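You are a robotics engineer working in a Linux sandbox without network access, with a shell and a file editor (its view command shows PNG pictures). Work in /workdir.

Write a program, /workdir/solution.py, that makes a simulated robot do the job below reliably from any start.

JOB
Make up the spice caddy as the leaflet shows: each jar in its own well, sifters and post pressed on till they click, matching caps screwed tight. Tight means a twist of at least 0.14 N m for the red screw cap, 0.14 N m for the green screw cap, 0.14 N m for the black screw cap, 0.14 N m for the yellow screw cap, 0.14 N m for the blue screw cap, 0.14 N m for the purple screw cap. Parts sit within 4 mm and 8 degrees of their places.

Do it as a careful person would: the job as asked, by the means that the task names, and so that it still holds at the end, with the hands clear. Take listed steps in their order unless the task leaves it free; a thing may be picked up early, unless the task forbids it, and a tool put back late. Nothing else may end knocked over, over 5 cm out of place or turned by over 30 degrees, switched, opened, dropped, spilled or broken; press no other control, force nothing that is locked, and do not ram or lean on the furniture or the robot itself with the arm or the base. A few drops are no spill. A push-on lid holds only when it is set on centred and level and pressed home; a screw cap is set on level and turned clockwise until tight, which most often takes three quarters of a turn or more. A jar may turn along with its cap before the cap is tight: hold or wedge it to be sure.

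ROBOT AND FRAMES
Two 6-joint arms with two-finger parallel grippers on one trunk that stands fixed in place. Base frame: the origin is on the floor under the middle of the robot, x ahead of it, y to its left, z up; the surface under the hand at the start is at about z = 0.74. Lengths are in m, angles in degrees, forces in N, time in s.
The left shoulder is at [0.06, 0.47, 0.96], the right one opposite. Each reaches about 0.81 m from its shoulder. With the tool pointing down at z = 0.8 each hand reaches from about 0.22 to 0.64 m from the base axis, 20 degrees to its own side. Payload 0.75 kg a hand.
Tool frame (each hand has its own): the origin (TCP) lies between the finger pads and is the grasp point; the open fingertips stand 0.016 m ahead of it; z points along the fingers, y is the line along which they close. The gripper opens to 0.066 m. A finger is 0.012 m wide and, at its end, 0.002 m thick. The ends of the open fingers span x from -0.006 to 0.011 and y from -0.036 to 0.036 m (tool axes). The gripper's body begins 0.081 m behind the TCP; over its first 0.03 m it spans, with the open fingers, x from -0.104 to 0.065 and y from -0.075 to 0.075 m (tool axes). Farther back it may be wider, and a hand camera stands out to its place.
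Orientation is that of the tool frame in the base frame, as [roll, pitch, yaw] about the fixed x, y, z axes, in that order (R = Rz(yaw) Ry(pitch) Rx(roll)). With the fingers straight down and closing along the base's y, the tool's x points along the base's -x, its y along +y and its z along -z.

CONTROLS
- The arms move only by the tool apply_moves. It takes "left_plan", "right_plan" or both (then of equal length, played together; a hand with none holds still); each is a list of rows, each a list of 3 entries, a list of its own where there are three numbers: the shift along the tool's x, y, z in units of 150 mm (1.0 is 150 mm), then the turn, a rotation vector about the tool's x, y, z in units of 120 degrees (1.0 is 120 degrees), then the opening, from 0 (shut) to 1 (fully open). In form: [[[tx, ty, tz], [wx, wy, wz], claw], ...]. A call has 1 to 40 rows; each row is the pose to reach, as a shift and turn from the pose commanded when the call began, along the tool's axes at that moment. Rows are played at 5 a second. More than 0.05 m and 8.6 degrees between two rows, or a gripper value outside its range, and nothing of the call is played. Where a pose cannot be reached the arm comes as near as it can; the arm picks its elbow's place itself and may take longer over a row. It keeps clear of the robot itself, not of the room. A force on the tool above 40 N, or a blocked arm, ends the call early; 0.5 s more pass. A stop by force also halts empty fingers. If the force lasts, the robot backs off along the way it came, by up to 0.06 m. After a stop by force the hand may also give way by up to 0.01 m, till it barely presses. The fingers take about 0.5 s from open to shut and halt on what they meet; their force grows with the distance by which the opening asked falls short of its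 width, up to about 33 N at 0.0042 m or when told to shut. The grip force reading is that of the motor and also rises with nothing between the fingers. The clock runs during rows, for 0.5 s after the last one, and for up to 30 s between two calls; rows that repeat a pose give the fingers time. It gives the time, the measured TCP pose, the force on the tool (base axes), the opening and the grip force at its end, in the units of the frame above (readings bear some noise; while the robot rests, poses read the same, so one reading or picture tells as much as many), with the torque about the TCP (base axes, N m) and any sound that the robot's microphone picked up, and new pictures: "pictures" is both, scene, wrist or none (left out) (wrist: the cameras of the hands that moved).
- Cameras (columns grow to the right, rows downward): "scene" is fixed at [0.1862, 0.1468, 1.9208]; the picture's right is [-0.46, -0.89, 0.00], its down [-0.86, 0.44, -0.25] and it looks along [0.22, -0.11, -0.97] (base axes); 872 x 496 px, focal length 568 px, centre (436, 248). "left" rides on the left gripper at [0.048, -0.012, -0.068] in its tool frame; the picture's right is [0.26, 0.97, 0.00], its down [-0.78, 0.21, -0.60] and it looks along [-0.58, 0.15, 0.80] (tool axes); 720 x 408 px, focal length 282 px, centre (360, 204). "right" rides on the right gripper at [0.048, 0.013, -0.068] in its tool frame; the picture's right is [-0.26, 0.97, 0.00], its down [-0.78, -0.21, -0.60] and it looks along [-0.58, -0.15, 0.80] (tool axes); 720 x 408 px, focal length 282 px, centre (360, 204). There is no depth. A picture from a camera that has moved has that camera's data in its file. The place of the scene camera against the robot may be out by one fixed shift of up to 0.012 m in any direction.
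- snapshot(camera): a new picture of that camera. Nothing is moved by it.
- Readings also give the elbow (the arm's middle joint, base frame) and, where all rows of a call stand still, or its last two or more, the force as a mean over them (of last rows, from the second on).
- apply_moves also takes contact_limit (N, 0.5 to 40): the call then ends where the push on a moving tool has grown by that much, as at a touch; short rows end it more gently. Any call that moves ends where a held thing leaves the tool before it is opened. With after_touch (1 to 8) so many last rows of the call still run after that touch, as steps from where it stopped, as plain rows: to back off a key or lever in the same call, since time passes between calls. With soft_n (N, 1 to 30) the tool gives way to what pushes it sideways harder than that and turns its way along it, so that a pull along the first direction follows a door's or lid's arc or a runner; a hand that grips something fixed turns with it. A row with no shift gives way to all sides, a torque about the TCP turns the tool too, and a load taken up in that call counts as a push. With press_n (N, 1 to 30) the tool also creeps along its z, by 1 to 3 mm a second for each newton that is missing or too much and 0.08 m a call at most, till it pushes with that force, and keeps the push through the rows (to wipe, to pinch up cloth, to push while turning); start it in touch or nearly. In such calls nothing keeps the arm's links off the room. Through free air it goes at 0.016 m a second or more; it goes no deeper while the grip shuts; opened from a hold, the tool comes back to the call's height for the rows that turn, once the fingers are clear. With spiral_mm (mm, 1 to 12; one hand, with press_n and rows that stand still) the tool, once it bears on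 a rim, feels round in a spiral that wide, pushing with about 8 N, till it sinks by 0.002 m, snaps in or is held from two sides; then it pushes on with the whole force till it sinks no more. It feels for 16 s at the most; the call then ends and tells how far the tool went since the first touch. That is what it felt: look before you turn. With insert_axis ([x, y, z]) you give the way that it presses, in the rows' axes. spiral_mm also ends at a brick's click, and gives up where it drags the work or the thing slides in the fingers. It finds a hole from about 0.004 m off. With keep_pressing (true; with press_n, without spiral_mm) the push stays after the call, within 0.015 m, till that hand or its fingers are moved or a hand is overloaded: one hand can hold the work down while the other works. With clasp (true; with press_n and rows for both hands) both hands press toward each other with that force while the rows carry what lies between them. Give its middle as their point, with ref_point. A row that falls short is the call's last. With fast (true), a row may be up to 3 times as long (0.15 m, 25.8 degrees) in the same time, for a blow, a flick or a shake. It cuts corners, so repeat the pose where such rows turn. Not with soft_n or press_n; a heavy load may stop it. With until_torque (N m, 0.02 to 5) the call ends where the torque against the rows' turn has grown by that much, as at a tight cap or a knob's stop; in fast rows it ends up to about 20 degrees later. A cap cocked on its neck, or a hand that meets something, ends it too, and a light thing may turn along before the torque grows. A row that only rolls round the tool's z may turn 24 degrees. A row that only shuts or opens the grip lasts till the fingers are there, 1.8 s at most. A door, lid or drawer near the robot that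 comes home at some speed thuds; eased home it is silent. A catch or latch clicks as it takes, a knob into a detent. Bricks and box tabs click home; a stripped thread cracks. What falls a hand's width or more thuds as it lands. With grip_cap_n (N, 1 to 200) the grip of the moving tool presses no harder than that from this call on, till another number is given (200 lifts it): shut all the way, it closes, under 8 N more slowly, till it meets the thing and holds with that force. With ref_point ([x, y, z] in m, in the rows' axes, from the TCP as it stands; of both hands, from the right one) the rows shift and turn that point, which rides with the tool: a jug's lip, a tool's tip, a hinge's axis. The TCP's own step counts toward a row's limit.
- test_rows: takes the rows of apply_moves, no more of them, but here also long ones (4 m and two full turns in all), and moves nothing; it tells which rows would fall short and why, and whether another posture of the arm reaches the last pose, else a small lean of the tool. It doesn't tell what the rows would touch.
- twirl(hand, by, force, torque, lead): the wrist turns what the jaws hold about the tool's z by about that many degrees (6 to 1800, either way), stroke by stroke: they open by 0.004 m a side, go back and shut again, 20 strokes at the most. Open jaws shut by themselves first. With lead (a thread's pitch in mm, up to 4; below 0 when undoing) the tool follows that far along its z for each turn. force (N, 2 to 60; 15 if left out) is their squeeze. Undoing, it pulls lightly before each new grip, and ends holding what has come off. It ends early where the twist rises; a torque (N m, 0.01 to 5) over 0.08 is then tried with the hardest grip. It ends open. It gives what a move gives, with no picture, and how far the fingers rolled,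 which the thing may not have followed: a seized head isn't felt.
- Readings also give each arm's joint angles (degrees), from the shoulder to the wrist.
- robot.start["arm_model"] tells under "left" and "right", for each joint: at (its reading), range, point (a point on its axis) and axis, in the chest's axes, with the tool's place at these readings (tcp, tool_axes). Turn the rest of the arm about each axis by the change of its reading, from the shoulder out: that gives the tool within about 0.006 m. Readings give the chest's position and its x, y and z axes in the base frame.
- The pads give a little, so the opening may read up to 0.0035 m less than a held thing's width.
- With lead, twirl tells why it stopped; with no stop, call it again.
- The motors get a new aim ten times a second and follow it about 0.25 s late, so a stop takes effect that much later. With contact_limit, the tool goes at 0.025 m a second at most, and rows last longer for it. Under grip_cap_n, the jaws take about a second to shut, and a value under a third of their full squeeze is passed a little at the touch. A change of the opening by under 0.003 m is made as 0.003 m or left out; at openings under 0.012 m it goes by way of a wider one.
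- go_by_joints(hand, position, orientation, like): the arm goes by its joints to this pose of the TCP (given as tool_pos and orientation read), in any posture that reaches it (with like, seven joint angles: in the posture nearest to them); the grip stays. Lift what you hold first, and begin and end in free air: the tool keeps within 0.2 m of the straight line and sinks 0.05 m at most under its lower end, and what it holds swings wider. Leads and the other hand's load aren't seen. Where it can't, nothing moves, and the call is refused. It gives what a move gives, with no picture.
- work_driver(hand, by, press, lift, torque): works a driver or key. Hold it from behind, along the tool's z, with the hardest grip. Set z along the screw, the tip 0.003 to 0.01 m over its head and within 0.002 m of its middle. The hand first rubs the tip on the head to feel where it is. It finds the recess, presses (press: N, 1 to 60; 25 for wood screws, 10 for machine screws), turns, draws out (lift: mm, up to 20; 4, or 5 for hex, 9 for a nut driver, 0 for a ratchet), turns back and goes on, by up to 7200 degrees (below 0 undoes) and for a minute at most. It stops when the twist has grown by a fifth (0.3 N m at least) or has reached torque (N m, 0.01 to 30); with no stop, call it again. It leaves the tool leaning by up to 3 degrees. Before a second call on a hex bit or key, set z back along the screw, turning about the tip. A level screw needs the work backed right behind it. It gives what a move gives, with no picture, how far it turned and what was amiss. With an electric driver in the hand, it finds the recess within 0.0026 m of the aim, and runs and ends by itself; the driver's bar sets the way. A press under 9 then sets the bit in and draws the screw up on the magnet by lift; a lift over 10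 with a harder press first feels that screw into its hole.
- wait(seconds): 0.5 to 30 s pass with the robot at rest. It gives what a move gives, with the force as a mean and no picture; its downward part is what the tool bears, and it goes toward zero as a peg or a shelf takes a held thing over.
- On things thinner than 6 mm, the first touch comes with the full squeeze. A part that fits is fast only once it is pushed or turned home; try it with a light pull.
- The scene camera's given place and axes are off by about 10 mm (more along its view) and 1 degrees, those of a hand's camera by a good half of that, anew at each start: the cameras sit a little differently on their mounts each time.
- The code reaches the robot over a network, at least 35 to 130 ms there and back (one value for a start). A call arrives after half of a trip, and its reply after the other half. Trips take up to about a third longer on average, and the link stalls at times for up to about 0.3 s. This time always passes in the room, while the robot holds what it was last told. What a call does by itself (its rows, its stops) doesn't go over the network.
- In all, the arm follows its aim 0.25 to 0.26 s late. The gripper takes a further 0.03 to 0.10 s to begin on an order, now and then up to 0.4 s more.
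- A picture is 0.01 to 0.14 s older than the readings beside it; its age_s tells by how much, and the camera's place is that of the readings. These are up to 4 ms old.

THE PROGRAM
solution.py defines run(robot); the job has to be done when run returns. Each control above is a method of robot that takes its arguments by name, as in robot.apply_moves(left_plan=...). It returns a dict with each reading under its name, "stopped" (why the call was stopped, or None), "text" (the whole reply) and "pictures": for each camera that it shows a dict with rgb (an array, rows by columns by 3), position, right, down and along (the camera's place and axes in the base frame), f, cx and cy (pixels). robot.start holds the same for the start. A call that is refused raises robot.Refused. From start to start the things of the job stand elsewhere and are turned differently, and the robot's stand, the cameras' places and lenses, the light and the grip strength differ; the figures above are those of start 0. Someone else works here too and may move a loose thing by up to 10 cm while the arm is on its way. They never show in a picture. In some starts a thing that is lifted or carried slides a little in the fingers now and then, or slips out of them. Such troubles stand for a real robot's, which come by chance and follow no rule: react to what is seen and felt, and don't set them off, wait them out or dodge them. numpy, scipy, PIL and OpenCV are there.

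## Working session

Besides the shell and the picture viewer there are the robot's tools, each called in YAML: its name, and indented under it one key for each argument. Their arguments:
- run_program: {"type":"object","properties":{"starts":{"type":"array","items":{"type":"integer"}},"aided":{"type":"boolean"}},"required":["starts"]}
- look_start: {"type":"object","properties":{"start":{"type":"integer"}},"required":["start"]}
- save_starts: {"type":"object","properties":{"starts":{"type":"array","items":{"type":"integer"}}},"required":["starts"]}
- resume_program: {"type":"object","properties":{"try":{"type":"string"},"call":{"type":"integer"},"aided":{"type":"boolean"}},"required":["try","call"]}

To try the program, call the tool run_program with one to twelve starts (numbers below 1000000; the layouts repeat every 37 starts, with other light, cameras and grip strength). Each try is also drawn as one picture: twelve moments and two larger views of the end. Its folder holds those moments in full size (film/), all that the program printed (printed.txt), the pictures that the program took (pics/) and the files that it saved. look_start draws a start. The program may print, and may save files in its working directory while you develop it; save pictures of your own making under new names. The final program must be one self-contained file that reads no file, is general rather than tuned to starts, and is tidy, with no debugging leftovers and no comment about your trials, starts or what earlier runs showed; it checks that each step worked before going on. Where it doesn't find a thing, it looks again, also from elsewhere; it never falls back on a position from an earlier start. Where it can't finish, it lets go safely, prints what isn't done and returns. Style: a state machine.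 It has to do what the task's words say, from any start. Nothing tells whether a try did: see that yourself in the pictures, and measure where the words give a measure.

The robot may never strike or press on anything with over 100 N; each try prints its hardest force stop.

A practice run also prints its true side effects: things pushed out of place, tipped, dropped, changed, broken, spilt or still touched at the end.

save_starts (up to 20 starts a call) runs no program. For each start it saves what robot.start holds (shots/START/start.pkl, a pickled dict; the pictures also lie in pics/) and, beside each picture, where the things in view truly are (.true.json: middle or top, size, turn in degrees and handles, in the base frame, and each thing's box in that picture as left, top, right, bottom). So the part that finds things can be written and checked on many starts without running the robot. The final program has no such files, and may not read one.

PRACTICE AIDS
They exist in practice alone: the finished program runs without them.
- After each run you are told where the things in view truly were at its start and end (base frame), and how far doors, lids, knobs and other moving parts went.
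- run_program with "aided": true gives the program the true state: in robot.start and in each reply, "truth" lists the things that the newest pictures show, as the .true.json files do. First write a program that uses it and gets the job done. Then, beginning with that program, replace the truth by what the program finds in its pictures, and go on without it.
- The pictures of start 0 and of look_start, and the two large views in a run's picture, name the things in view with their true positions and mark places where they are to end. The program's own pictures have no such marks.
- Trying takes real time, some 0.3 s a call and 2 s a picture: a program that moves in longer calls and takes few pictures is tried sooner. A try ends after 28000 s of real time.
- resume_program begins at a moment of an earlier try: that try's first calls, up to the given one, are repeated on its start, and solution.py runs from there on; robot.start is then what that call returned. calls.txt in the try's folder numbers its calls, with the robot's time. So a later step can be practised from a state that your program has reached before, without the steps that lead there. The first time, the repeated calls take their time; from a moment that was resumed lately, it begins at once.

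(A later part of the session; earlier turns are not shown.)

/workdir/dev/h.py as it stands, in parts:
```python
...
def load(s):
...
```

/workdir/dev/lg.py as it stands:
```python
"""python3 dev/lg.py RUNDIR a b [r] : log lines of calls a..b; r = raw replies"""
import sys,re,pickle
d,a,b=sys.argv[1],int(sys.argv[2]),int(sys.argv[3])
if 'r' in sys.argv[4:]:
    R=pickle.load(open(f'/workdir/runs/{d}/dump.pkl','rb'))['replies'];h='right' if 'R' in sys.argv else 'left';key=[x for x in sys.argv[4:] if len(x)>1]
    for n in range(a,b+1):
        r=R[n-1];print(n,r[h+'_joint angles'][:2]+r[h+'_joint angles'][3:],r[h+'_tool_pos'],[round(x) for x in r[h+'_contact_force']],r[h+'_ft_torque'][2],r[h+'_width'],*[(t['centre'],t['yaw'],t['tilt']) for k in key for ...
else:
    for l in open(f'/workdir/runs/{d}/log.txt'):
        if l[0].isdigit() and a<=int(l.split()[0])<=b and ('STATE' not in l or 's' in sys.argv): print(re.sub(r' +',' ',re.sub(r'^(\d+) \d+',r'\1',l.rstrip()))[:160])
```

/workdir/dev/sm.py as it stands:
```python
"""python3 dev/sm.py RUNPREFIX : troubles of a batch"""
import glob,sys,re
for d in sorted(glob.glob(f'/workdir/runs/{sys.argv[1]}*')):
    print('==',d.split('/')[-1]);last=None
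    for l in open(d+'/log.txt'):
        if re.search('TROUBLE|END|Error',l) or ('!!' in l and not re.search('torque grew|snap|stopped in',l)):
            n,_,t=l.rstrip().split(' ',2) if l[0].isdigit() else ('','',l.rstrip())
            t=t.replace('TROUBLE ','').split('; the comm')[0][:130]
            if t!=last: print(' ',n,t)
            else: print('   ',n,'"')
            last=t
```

View /workdir/v/m430.png

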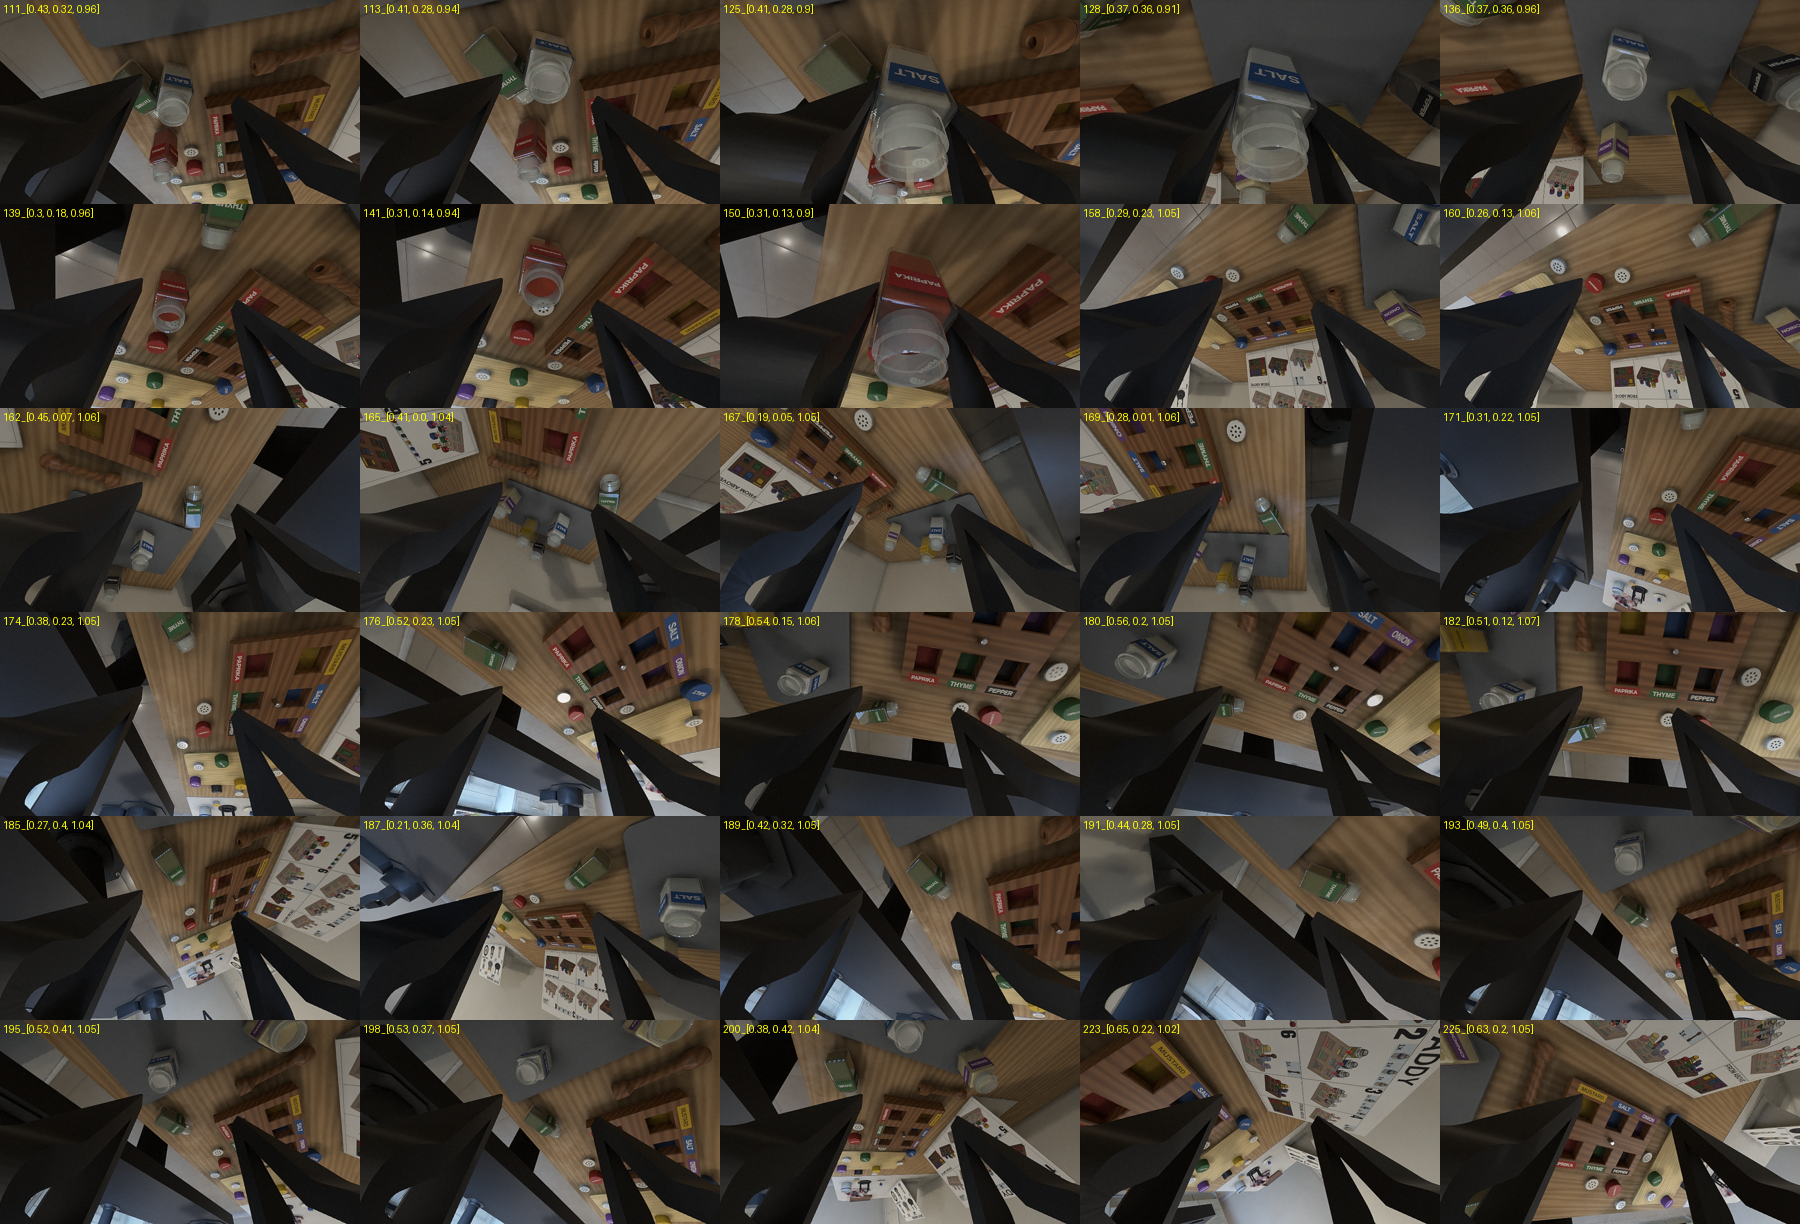

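run_program:
  starts: [428,430]
  aided: true

```text
start 428: the program ran to its end; ended at 1955 s after 1433 calls; force stops 0; side effects: none; picture: runs/039_start428/film.png
truly, at the start (base frame, m): spice caddy middle [0.505, 0.092, 0.769], turned -90.0 degrees; square paprika jar middle [0.313, 0.185, 0.792], turned 91.0 degrees; square thyme jar middle [0.524, 0.302, 0.792], turned -141.0 degrees; square pepper jar middle [0.701, 0.463, 0.762], turned -75.0 degrees; square mustard jar middle [0.504, 0.502, 0.802], turned -90.0 degrees; square salt jar middle [0.519, 0.375, 0.802], turned -117.0 degrees; square onion jar middle [0.38, 0.264, 0.792], turned 43.0 degrees; sifter middle [0.601, -0.247, 0.756], turned 165.0 degrees; red screw cap middle [0.678, -0.281, 0.753], turned 13.0 degrees; sifter middle [0.328, -0.434, 0.746], turned -137.0 degrees; green screw cap middle [0.339, -0.019, 0.753], turned 119.0 degrees; sifter middle [0.521, -0.085, 0.746], turned 123.0 degrees; black screw cap middle [0.621, -0.408, 0.753], turned -32.0 degrees; sifter middle [0.468, -0.427, 0.746], turned -151.0 degrees; yellow screw cap middle [0.496, -0.319, 0.763], turned -90.0 degrees; sifter middle [0.298, -0.092, 0.746], turned 15.0 degrees
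truly, at the end (base frame, m): spice caddy middle [0.444, 0.166, 0.769], turned -91.0 degrees; square paprika jar middle [0.4, 0.247, 0.802], turned -4.0 degrees; square thyme jar middle [0.398, 0.167, 0.802], turned 86.0 degrees; square pepper jar middle [0.397, 0.087, 0.802], turned -94.0 degrees; square mustard jar middle [0.492, 0.245, 0.802], turned 176.0 degrees; square salt jar middle [0.49, 0.165, 0.802], turned -4.0 degrees; square onion jar middle [0.488, 0.085, 0.802], turned 86.0 degrees; red screw cap middle [0.4, 0.247, 0.847], turned -81.0 degrees; green screw cap middle [0.398, 0.167, 0.847], turned -49.0 degrees; black screw cap middle [0.397, 0.087, 0.847], turned -171.0 degrees; yellow screw cap middle [0.492, 0.245, 0.847], turned 131.0 degrees; blue screw cap middle [0.49, 0.165, 0.847], turned 160.0 degrees; purple screw cap middle [0.488, 0.085, 0.847], turned 52.0 degrees; carrying post middle [0.444, 0.166, 0.847], turned -100.0 degrees; slate board middle [0.444, 0.461, 0.745], turned -97.0 degrees; tea light middle [0.4, -0.567, 0.748], turned -90.0 degrees
The spice caddy is made up.

start 430: the program ran to its end; ended at 2259 s after 1557 calls; force stops 0; side effects: none; picture: runs/039_start430/film.png
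truly, at the start (base frame, m): spice caddy middle [0.528, 0.04, 0.769], turned -91.0 degrees; square paprika jar middle [0.334, 0.088, 0.792], turned -167.0 degrees; square thyme jar middle [0.339, 0.219, 0.762], turned 20.0 degrees; square pepper jar middle [0.478, 0.542, 0.792], turned -79.0 degrees; square mustard jar middle [0.528, 0.443, 0.802], turned -89.0 degrees; square salt jar middle [0.397, 0.226, 0.792], turned 60.0 degrees; square onion jar middle [0.596, 0.315, 0.802], turned -58.0 degrees; sifter middle [0.338, -0.247, 0.756], turned -102.0 degrees; red screw cap middle [0.369, -0.059, 0.753], turned 13.0 degrees; sifter middle [0.504, -0.492, 0.746], turned 150.0 degrees; green screw cap middle [0.421, -0.206, 0.763], turned 123.0 degrees; sifter middle [0.489, -0.135, 0.746], turned 69.0 degrees; black screw cap middle [0.402, -0.426, 0.759], turned 43.0 degrees; sifter middle [0.376, 0.014, 0.746], turned 76.0 degrees; yellow screw cap middle [0.496, -0.369, 0.763], turned -90.0 degrees; sifter middle [0.295, -0.128, 0.746], turned 83.0 degrees
truly, at the end (base frame, m): spice caddy middle [0.414, 0.138, 0.769], turned -91.0 degrees; square paprika jar middle [0.37, 0.219, 0.802], turned -94.0 degrees; square thyme jar middle [0.368, 0.139, 0.802], turned -94.0 degrees; square mustard jar middle [0.461, 0.217, 0.802], turned 86.0 degrees; square salt jar middle [0.46, 0.137, 0.802], turned -4.0 degrees; square onion jar middle [0.458, 0.057, 0.802], turned -3.0 degrees; red screw cap middle [0.37, 0.219, 0.847], turned -80.0 degrees; green screw cap middle [0.368, 0.139, 0.847], turned -4.0 degrees; yellow screw cap middle [0.461, 0.217, 0.847], turned -155.0 degrees; blue screw cap middle [0.46, 0.137, 0.847], turned 144.0 degrees; purple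 screw cap middle [0.458, 0.057, 0.847], turned -125.0 degrees; carrying post middle [0.414, 0.138, 0.847], turned 125.0 degrees; slate board middle [0.468, 0.4, 0.745], turned -96.0 degrees; tea light middle [0.4, -0.617, 0.748], turned -90.0 degrees; bamboo board middle [0.455, -0.292, 0.745], turned -90.0 degrees; gravy crock middle [0.335, -0.712, 0.768], turned -90.0 degrees
Setback with the paprika jar: stopped in row 4 (left hand): the held thing left the tool
Setback with the salt jar: stopped in row 4 (left hand): the held thing left the tool
The spice caddy is made up.
```

```bash
cd /workdir && cp src_final_038.py solution.py; python3 dev/sm.py 039; python3 dev/lg.py 039_start430 105 160 s; python3 dev/lg.py 039_start430 118 135 r paprika; grep -n "def travel" -A60 solution.py
```

```text
== 039_start428
  1433 END real 1525 cpu 156 rss 225
== 039_start430
  123 paprika jar stopped in row 4 (left hand): the held thing left the tool
  297 salt jar stopped in row 4 (left hand): the held thing left the tool
  1557 END real 1805 cpu 185 rss 293
108 update salt jar p0.7/1.0 o0.61/23 w1 [0.4218 0.3579 0.8018] t1.5 err[-3 2 0] tt0 #5 moved [ 1.5 -1.2 -0.2]
108 STATE choose salt jar left
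108 berth [0.408 0.14 ] thyme jar paprika jar mustard sifter paprika cap post
108 STATE plan paprika jar left
108 plans paprika jar [(5.6, 'right', 15, False), (3.4, 'left', 0, False)]
108 STATE approach paprika jar left
112 update paprika jar p0.8/1.0 o0.72/70 w2 [0.3317 0.0892 0.7909] t0.9 err[-2 1 -1] tt0 #6 moved [ 1.1 -2.3 -1.1]
113 STATE take paprika jar left
119 creep 47.0/0.3 26.8/0.9 10.1/1.6 6.1/1.0 1.5/0.6 -1.4/1.0 [-2. 2. 2.]
120 grip 0.043
121 STATE deliver paprika jar left
122 hold paprika jar p1.0/1.0 o0.88/36 w1 [0.3316 0.0896 0.8134] t0.7 err[-2 2 -1] tt0 #7 slid [ 0.1 1.4 -0.8 -0.2 0.6 -1.9] 0.043
123 !! None stopped in row 4 (left hand): the held thing left the tool; the commanded pose is now the measured one
123 TROUBLE paprika jar stopped in row 4 (left hand): the held thing left the tool; the commanded pose is now the measured one
123 STATE recover paprika jar left
127 STATE choose paprika jar left
127 STATE search paprika jar left
135 found paprika jar p4.0/4.0 o0.87/203 w4 [0.391 0.1248 0.778 ] t69.4 err[-3 2 0] tt69 #-1
135 STATE choose paprika jar left
135 berth [0.408 0.14 ] thyme jar paprika jar mustard sifter paprika cap post
135 STATE plan mustard sifter left
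135 plans mustard sifter [(5.3, 'right', 10, False), (3.7, 'left', 0, False)]
135 STATE approach mustard sifter left
139 update mustard sifter p2.0/2.0 o0.76/72 w2 [0.3741 0.0163 0.7453] t0.4 err[-2 2 -1] tt0 #9 moved [ 0.3 0.3 -0.7]
140 STATE take mustard sifter left
144 creep 19.3/1.5 7.6/1.2 1.0/1.1 -1.5/1.1 [-5. 6. 2.]
145 grip 0.037
146 STATE deliver mustard sifter left
147 hold mustard sifter p1.0/1.0 o0.83/24 w1 [0.3738 0.0157 0.7686] t0.2 err[-2 2 0] tt0 #10 slid [ 0.4 0.7 0.1 -0.1 0.1 -1.9] 0.037
149 hold mustard sifter p1.0/1.0 o0.83/24 w1 [0.3838 0.4554 0.7823] t1.5 err[-4 2 0] tt1 #12 slid [ 0.3 -0. 0.1 0.1 -0.1 -0.2] 0.037
149 STATE set_down mustard sifter left
153 creep 13.1/2.7 5.1/2.1 2.4/1.7 0.8/1.9 [-0. 1. 4.]
158 update mustard sifter p1.0/1.0 o0.74/34 w1 [0.3849 0.4582 0.7559] t0.3 err[-4 2 0] tt0 #14 moved [ 0.2 -0.5 -0.1]
158 STATE choose mustard sifter left
158 berth [0.408 0.14 ] thyme jar paprika jar paprika cap post
158 STATE plan paprika cap left
158 plans paprika cap [(5.1, 'right', 0, False), (6.3, 'left', 10, False)]
158 STATE approach paprika cap right
118 [53.7, 32.8, 91.2, 1.8, 54.5, -19.5] [0.3317, 0.0908, 0.8127] [0, 0, 2] -0.06 0.066 ([0.334, 0.088, 0.792], -167.0, 0)
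119 [53.7, 33.1, 91.2, 1.8, 54.4, -19.6] [0.3313, 0.0914, 0.8097] [-2, 2, 2] 0.04 0.066 ([0.334, 0.088, 0.792], -167.0, 0)
120 [53.8, 33.1, 91.2, 1.9, 54.2, -20.0] [0.3315, 0.0903, 0.8098] [-1, 2, 2] 0.02 0.043 ([0.335, 0.088, 0.792], -167.0, 0)
121 [53.8, 30.8, 90.4, 2.2, 57.4, -20.0] [0.3304, 0.0904, 0.8318] [0, 0, -5] 0.03 0.043 ([0.334, 0.088, 0.814], -167.0, 0)
122 [53.8, 30.8, 90.4, 2.2, 57.5, -20.0] [0.3304, 0.0904, 0.8321] [0, 1, -5] 0.0 0.043 ([0.334, 0.088, 0.814], -167.0, 0)
123 [51.2, 20.7, 82.2, 2.4, 75.3, -19.9] [0.3421, 0.1063, 0.9525] [-1, 0, 0] 0.02 0.0 ([0.394, 0.123, 0.778], -160.0, 69)
124 [51.2, 20.7, 82.2, 2.4, 75.4, -19.9] [0.342, 0.1064, 0.9525] [1, -1, 0] 0.02 0.0 ([0.394, 0.123, 0.778], -160.0, 69)
125 [51.2, 20.7, 82.2, 2.4, 75.4, -19.9] [0.3421, 0.1064, 0.9526] [0, -1, -1] 0.04 0.0 ([0.394, 0.123, 0.778], -160.0, 69)
126 [51.2, 20.7, 82.2, 2.4, 75.4, -19.9] [0.3421, 0.1064, 0.9527] [-1, 1, -2] 0.01 0.012 ([0.394, 0.123, 0.778], -160.0, 69)
127 [51.2, 20.7, 82.2, 2.4, 75.4, -19.9] [0.3422, 0.1064, 0.9528] [0, -1, -1] -0.03 0.066 ([0.394, 0.123, 0.778], -160.0, 69)
128 [43.6, 3.1, 99.8, 11.8, 68.8, -4.3] [0.3218, 0.168, 0.9959] [5, -4, 1] -0.07 0.066 ([0.394, 0.123, 0.778], -160.0, 69)
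129 [43.6, 2.9, 100.0, 11.9, 68.6, -4.2] [0.3214, 0.1682, 0.9957] [5, -3, 0] -0.07 0.066 ([0.394, 0.123, 0.778], -160.0, 69)
130 [55.5, 14.6, 85.3, 10.5, 72.6, 15.1] [0.2894, 0.0749, 0.9889] [-3, 5, -2] -0.03 0.066 ([0.394, 0.123, 0.778], -160.0, 69)
131 [55.5, 14.7, 85.2, 10.5, 72.6, 15.3] [0.2898, 0.0745, 0.9891] [-4, 4, -1] -0.09 0.066 ([0.394, 0.123, 0.778], -160.0, 69)
132 [44.2, 32.5, 56.0, 8.1, 89.0, 143.8] [0.4137, 0.0875, 0.9916] [-6, 6, -3] -0.06 0.066 ([0.394, 0.123, 0.778], -160.0, 69)
133 [44.1, 32.5, 55.9, 8.1, 89.0, 143.9] [0.4139, 0.0875, 0.9918] [-7, 6, -2] -0.07 0.066 ([0.394, 0.123, 0.778], -160.0, 69)
134 [58.0, 44.5, 37.8, -21.4, 98.1, 139.2] [0.4107, 0.0441, 0.9864] [-7, 10, -3] 0.03 0.066 ([0.394, 0.123, 0.778], -160.0, 69)
135 [58.0, 44.6, 37.6, -21.6, 98.2, 139.1] [0.4116, 0.0444, 0.987] [-5, 8, -3] 0.0 0.066 ([0.394, 0.123, 0.778], -160.0, 69)
1843:    def travel(self, arm, joints):
1844-        """Takes an arm to a posture, the other one being out of its way."""
1845-        for other in self.arms:
1846-            if other is not arm:
1847-                self.park(other)
1848-        self.at_work.add(arm)
1849-        self.follow_route(arm, joints)
1850-
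1851-    def look(self, arm, targets, seen, near=None, haste=0.15):
1852-        """A new view that adds to the seen ones."""
1853-        for joints in vantages(self.room, arm, targets, seen, self.lowest(), arm.read if near is None else near, haste):
1854-            if route(self.room, arm, joints, self.lowest()) is not None:
1855-                self.travel(arm, joints)
1856-                break
1857-        view = arm.view()
1858-        if arm.held:
1859-            view.mask(load_of(arm))
1860-        return view
1861-
1862-    def calibrate_on_caddy(self, arm):
1863-        """Views the caddy from all round, to learn where it is and what the arm's readings are out by."""
1864-        caddy, seen, count = self.room.caddy, [], 0
1865-        while count < 8:
1866-            if len(seen) > 20:
1867-                raise Trouble("the caddy is not to be seen")
1868-            if caddy.pose is None:
1869-                targets = glances(grid((.42, .58), (-.1, .05, .2), (TABLE,)))
1870-            else:
1871-                targets = features_of(caddy)
1872-            seen.append(self.look(arm, targets, seen, haste=0.0))
1873-            fit = find_caddy(seen[-1])
1874-            if fit:
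1875-                count += 1
1876-                self.sightings.append((0, fit.evidence[0]))
1877-                guess = caddy.pose if caddy.pose is not None else on_table(fit.pose)
1878-                caddy.pose, = calibrate(self.arms, [guess], self.sightings)
1879-        self.views += seen
1880-        for view in self.views:
1881-            view.place()
1882-
1883-    def scan(self, arm, spots, count):
1884-        """Adds views of those spots of the table that are open to view."""
1885-        room = self.room
1886-        covered = np.min([distance_to(p.kind, carry(inv(p.pose), spots)) for p in (room.caddy, room.leaflet)], 0) < 0
1887-        for _ in range(0 if covered.all() else count):
1888-            self.views = self.views[-MOST_VIEWS:] + [self.look(arm, glances(spots[~covered]), self.views)]
1889-
1890-    def scan_side(self, arm, count):
1891-        across = np.arange(0.05, 0.69, 0.06) if arm.side == "left" else np.arange(0.05, -0.56, -0.06)
1892-        self.scan(arm, grid(np.arange(0.27, 0.76, 0.06), across, (TABLE + 0.03,)), count)
1893-
1894-    def find_prints(self):
1895-        for part in self.missing():
1896-            others = [p for p in self.room.things() if p.kind != "leaflet"]
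1897-            fit = part.kind != "post" and find_by_print(self.views, part.kind, part.name, others)
1898-            if fit:
1899-                part.pose = self.room.settled(part.kind, fit.pose)
1900-
1901-    def find_post(self):
1902-        room, post = self.room, self.room.part("post", "")
1903-        fit = post in self.missing() and find_post(self.views, room.things(), (room.front, room.wall))
```

```bash
cd /workdir && cat > dev/sheet.py <<'E'
"""python3 dev/sheet.py RUNDIR a b [side] [cols] : contact sheet of the pictures numbered a..b -> v/sheet.png"""
import glob,json,sys
from PIL import Image,ImageDraw
d,a,b=sys.argv[1],int(sys.argv[2]),int(sys.argv[3]);side=(sys.argv[4:]+['left'])[0];cols=int((sys.argv[5:]+[5])[0])
num=lambda f:int(f.split('/')[-1].split('_')[0])
fs=[f for f in sorted(glob.glob(f'/workdir/runs/{d}/pics/*_{side}.png'),key=num) if a<=num(f)<=b][:cols*6]
w=min(720,1800//cols);h=w*408//720
im=Image.new('RGB',(w*cols,h*((len(fs)+cols-1)//cols)))
for i,f in enumerate(fs):
    t=Image.open(f).resize((w,h));ImageDraw.Draw(t).text((3,3),str(num(f))+str([round(x,2) for x in json.load(open(f[:-3]+'json'))['position']]),fill=(255,255,0));im.paste(t,(w*(i%cols),h*(i//cols)))
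im.save('/workdir/v/sheet.png');print(len(fs),num(fs[0]),num(fs[-1]))
E
grep -n "mustard cap" runs/039_start428/log.txt | cut -c1-170 | tail -22; python3 - <<'E'
import glob,json
num=lambda f:int(f.split('/')[-1].split('_')[0])
fs=sorted(glob.glob('/workdir/runs/038_start428/pics/*.json'),key=num)
print(' '.join('%d%s'%(num(f),f.split('_')[-1][0]) for f in fs if 1100<num(f)<1420))
E
awk '$2>1400 && $2<1700 {printf "%s:%s ",$1,$2}' runs/038_start428/calls.txt
```

```text
568:1005 1368 STATE plan mustard cap right
569:1005 1368 plans mustard cap [(0.1, 'left', 0, True)]
570:1005 1368 STATE approach mustard cap left
571:1010 1380  update mustard cap p1.9/2.0 o0.88/99 w2 [0.2834 0.0619 0.7526] t0.7 err[-3  3  0] tt0 #175 moved [ 0.1 -0.1 -0.2]
572:1010 1380 STATE take mustard cap left
575:1018 1389 STATE deliver mustard cap left
576:1019 1389  hold mustard cap p1.0/1.0 o0.79/29 w1 [0.2839 0.062  0.778 ] t0.7 err[-3  3  0] tt0 #179 slid [-0.3 -0.3 -0.1 -0.9 -0.1 -3.1] 0.0443
577:1019 1389 STATE insert mustard cap left
579:1025 1400  hold mustard cap p0.9/1.0 o0.70/28 w1 [0.4885 0.2465 0.8857] t0.4 err[-4  5  1] tt1 #182 slid [-0.3  0.4 -0.3  0.3 -0.  -0.2] 0.0443
583:1036 1411 STATE release mustard cap left
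584:1040 1415 STATE check mustard cap left
585:1044 1421  update mustard cap p1.9/2.0 o0.76/97 w2 [0.4891 0.2485 0.8509] t0.2 err[-4  4 -1] tt0 #186 moved [ 0.2 -0.2 -0.9]
586:1044 1421  check mustard cap [ 1.  -0.2  0.2] False
587:1044 1421 STATE reach_cap mustard cap left
588:1045 1426 STATE screw mustard cap left
589:1048 1428  update mustard cap p0.9/1.0 o0.73/50 w1 [0.4895 0.2485 0.8516] t0.9 err[-3  4  0] tt0 #187 moved [ 0.6 -0.1  0.7]
592:1059 1448  update mustard cap p1.0/1.0 o0.61/49 w1 [0.4875 0.2497 0.8489] t2.0 err[-4  5  0] tt0 #188 moved [-1.8  1.4  0. ]
599:1075 1468  update mustard cap p1.0/1.0 o0.75/47 w1 [0.4885 0.249  0.847 ] t0.6 err[-4  5  0] tt0 #190 moved [ 0.6 -0.8 -0.1]
604:1088 1481 STATE check_cap mustard cap left
605:1092 1485  update mustard cap p1.8/2.0 o0.78/101 w2 [0.4882 0.2491 0.8466] t1.4 err[-4  5  0] tt0 #191 moved [-0.1  0.2 -0.4]
606:1092 1485  screwed mustard cap aside 0.3 high -4.5 tilt 1.4
607:1092 1485 STATE choose mustard cap left
1103l 1116l 1118l 1121r 1123r 1132r 1134r 1142r 1145l 1147l 1155l 1158l 1160l 1162l 1178l 1180l 1182l 1184l 1187l 1189l 1191l 1193l 1195l 1197l 1201l 1203l 1205l 1208l 1210l 1212l 1214l 1216l 1218l 1220l 1222l 1225l 1227l 1229l 1231l 1233l 1235l 1237l 1239l 1242l 1244l 1246l 1248l 1250l 1253l 1255l 1257l 1259l 1261l 1263l 1265l 1268l 1270l 1272l 1274l 1276l 1278l 1280l 1282l 1285l 1287l 1290l 1293l 1296l 1298l 1301l 1303l 1305l 1307l 1309l 1311l 1313l 1316l 1318l 1320l 1322l 1324l 1326l 1328l 1330l 1332l 1334l 1336l 1339l 1342l 1345l 1347l 1350l 1353l 1354l 1356l 1357l 1359l 1361l 1362l 1364l 1367r 1369r 1371r 1373r 1375r 1378r 1380r 1382r 1383l 1384l 1385l 1386l 1389r 1391r 1393r 1395r 1399l 1401l 1405l 1408l 1411r 1414r 1416r 1418r
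989:1401.1 990:1401.9 991:1403.6 992:1404.3 993:1406.4 994:1407.2 995:1408.2 996:1409.0 997:1409.8 998:1410.5 999:1411.3 1000:1412.1 1001:1412.9 1002:1413.7 1003:1414.5 1004:1415.3 1005:1416.1 1006:1417.0 1007:1418.7 1008:1419.6 1009:1421.1 1010:1421.8 1011:1423.3 1012:1424.1 1013:1427.5 1014:1428.5 1015:1429.2 1016:1430.0 1017:1431.2 1018:1432.0 1019:1432.8 1020:1433.6 1021:1434.4 1022:1435.2 1023:1436.7 1024:1437.4 1025:1447.2 1026:1448.2 1027:1449.4 1028:1453.2 1029:1454.0 1030:1455.5 1031:1456.5 1032:1463.8 1033:1464.6 1034:1465.3 1035:1466.1 1036:1466.9 1037:1467.6 1038:1468.4 1039:1469.2 1040:1470.0 1041:1471.0 1042:1474.0 1043:1474.7 1044:1475.5 1045:1476.3 1046:1477.8 1047:1478.8 1048:1479.5 1049:1480.3 1050:1481.1 1051:1482.0 1052:1483.0 1053:1484.5 1054:1485.5 1055:1487.9 1056:1488.7 1057:1491.2 1058:1492.0 1059:1498.0 1060:1500.2 1061:1501.0 1062:1501.9 1063:1502.7 1064:1503.9 1065:1504.9 1066:1505.7 1067:1506.5 1068:1507.2 1069:1508.7 1070:1510.1 1071:1511.0 1072:1515.8 1073:1516.6 1074:1517.6 1075:1518.3 1076:1519.1 1077:1520.1 1078:1520.9 1079:1522.3 1080:1523.3 1081:1524.0 1082:1530.5 1083:1535.0 1084:1535.8 1085:1536.5 1086:1537.3 1087:1538.5 1088:1539.5 1089:1540.3 1090:1541.1 1091:1541.8 1092:1543.3 1093:1544.7 1094:1545.4 1095:1549.2 1096:1552.4 1097:1553.2 1098:1555.1 1099:1555.8 1100:1557.1 1101:1557.9 1102:1558.7 1103:1559.7 1104:1560.5 1105:1561.2 1106:1562.0 1107:1562.8 1108:1563.6 1109:1564.3 1110:1565.1 1111:1565.9 1112:1566.7 1113:1567.7 1114:1569.0 1115:1570.0 1116:1571.3 1117:1572.0 1118:1573.5 1119:1574.3 1120:1576.2 1121:1577.0 1122:1579.8 1123:1580.6 1124:1585.0 1125:1585.8 1126:1587.9 1127:1588.6 1128:1591.5 1129:1592.3 1130:1594.8 1131:1595.6 1132:1597.7 1133:1598.5 1134:1601.4 1135:1602.1 1136:1604.5 1137:1605.3 1138:1607.3 1139:1608.1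 1140:1612.0 1141:1612.8 1142:1614.5 1143:1615.3 1144:1618.4 1145:1621.3 1146:1622.1 1147:1631.9 1148:1632.7 1149:1635.0 1150:1635.7 1151:1639.6 1152:1640.4 1153:1642.1 1154:1642.9 1155:1658.5 1156:1659.3 1157:1661.7 1158:1662.5 1159:1665.7 1160:1666.5 1161:1669.4 1162:1670.2 1163:1684.5 1164:1685.3 1165:1687.0 1166:1687.7 1167:1690.0 1168:1690.7 1169:1692.0 1170:1692.8 
```

```bash
cd /workdir && python3 dev/sheet.py 038_start428 1142 1193 left 4; grep -n "def examine" -B32 -A32 solution.py
```

```text
14 1145 1193
1954-        return fit
1955-
1956-    def measure(self, arm, part, views, near, spread):
1957-        """Adds views till the part is measured from two sides; gives whether it is there at all.
1958-
1959-        A jar's outline alone is too vague to build on, so each of its fits begins anew.
1960-        """
1961-        prior = part.pose
1962-        for _ in range(4):
1963-            if part.kind == "jar":
1964-                part.pose = prior
1965-            views.append(self.look(arm, features_of(part), views, near, haste=0.6))
1966-            fit = len(views) > 1 and self.update(part, views, spread)
1967-            if fit and fit.witnesses > 1 and fit.prints >= {"caddy": 4.1, "jar": 0.5}.get(part.kind, 0):
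1968-                break
1969-        return bool(fit)
1970-
1971-    def seek_caddy(self, arm):
1972-        """Looks round the caddy's last place from high up, and follows up any of its labels that shows."""
1973-        room, views, likely = self.room, [], self.room.caddy.pose
1974-        for _ in range(16):
1975-            views.append(self.look(arm, features_of(Part("caddy", pose=likely)), views))
1976-            guesses = [on_table(pose) for view in views for _, _, pose in guesses_in(view, "caddy", "")
1977-                       if (abs(to_twist(inv(room.caddy.pose) @ pose)) < CADDY_STRAYS).all()]
1978-            fit = best_fit(views, room.caddy, guesses + [likely], 20, FLAT)
1979-            if fit.prints > 3.4:
1980-                room.move_caddy(fit.pose)
1981-                self.caddy_astray = False
1982-                return
1983-            likely = fit.pose if fit.prints else shift(*room.chance.uniform(-0.08, 0.08, 2)) @ room.caddy.pose
1984-        raise Trouble("the caddy is not where it was")
1985-
1986:    def examine(self, arm, part, views=(), near=None, spread=RESTING):
1987-        """Measures a part afresh; one that is not there, nor has gone along with the caddy, goes missing."""
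1988-        room, near = self.room, arm.read if near is None else near
1989-        if not self.caddy_astray and self.measure(arm, part, list(views), near, spread):
1990-            return
1991-        if room.on_caddy(part) or self.caddy_astray:
1992-            self.caddy_astray = True
1993-            self.seek_caddy(arm)
1994-            if self.measure(arm, part, [], near, spread):
1995-                return
1996-        if part in room.loose and not part.done:
1997-            part.lose()
1998-        raise Trouble(f"the {part} is not where it was")
1999-
2000-    def check_hold(self, arm):
2001-        """Measures how the held part sits in the fingers; gives False if it hides its prints."""
2002-        view, part = arm.view(), arm.held
2003-        axis = unit(arm.in_hand[:3, 2] * (1, 0, 1))
2004-        axes, before = view.tool @ frame(turn(1, np.arctan2(axis[0], axis[2]))), view.tool @ arm.in_hand
2005-        due = evidence_of(view, part.kind, part.name, before, 2)
2006-        if part.kind == "jar" and not due.prints_due and due.edges_due < 20:
2007-            return False
2008-        fit = max((best_fit([view], part, [before], reach, HELD, axes) for reach in (2, 6)), key=by_support)
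2009-        if fit.prints_due and not fit.prints:
2010-            by_outline = best_fit([view], Part(part.kind), [before], 3, HELD, axes)
2011-            turned = best_fit([view], part, spun(by_outline.pose, 72 if part.kind == "cap" else 1), 3, HELD, axes)
2012-            fit = max(by_outline, turned, key=by_support) if turned.prints else by_outline
2013-        for ranges in SLIPS:
2014-            if fit.outline < 0.7 or not fit.witnesses:
2015-                slipped = best_fit([view], part, view.tool @ slips_of(arm, *ranges), 6, HELD, axes)
2016-                fit = slipped if slipped.witnesses and slipped.support > fit.support + 0.2 else fit
2017-        if not (fit.outline > 0.3 if part.kind == "post" else fit.witnesses and borne_out(fit)):
2018-            raise Trouble(f"the {part} is not to be seen in the hand")
```

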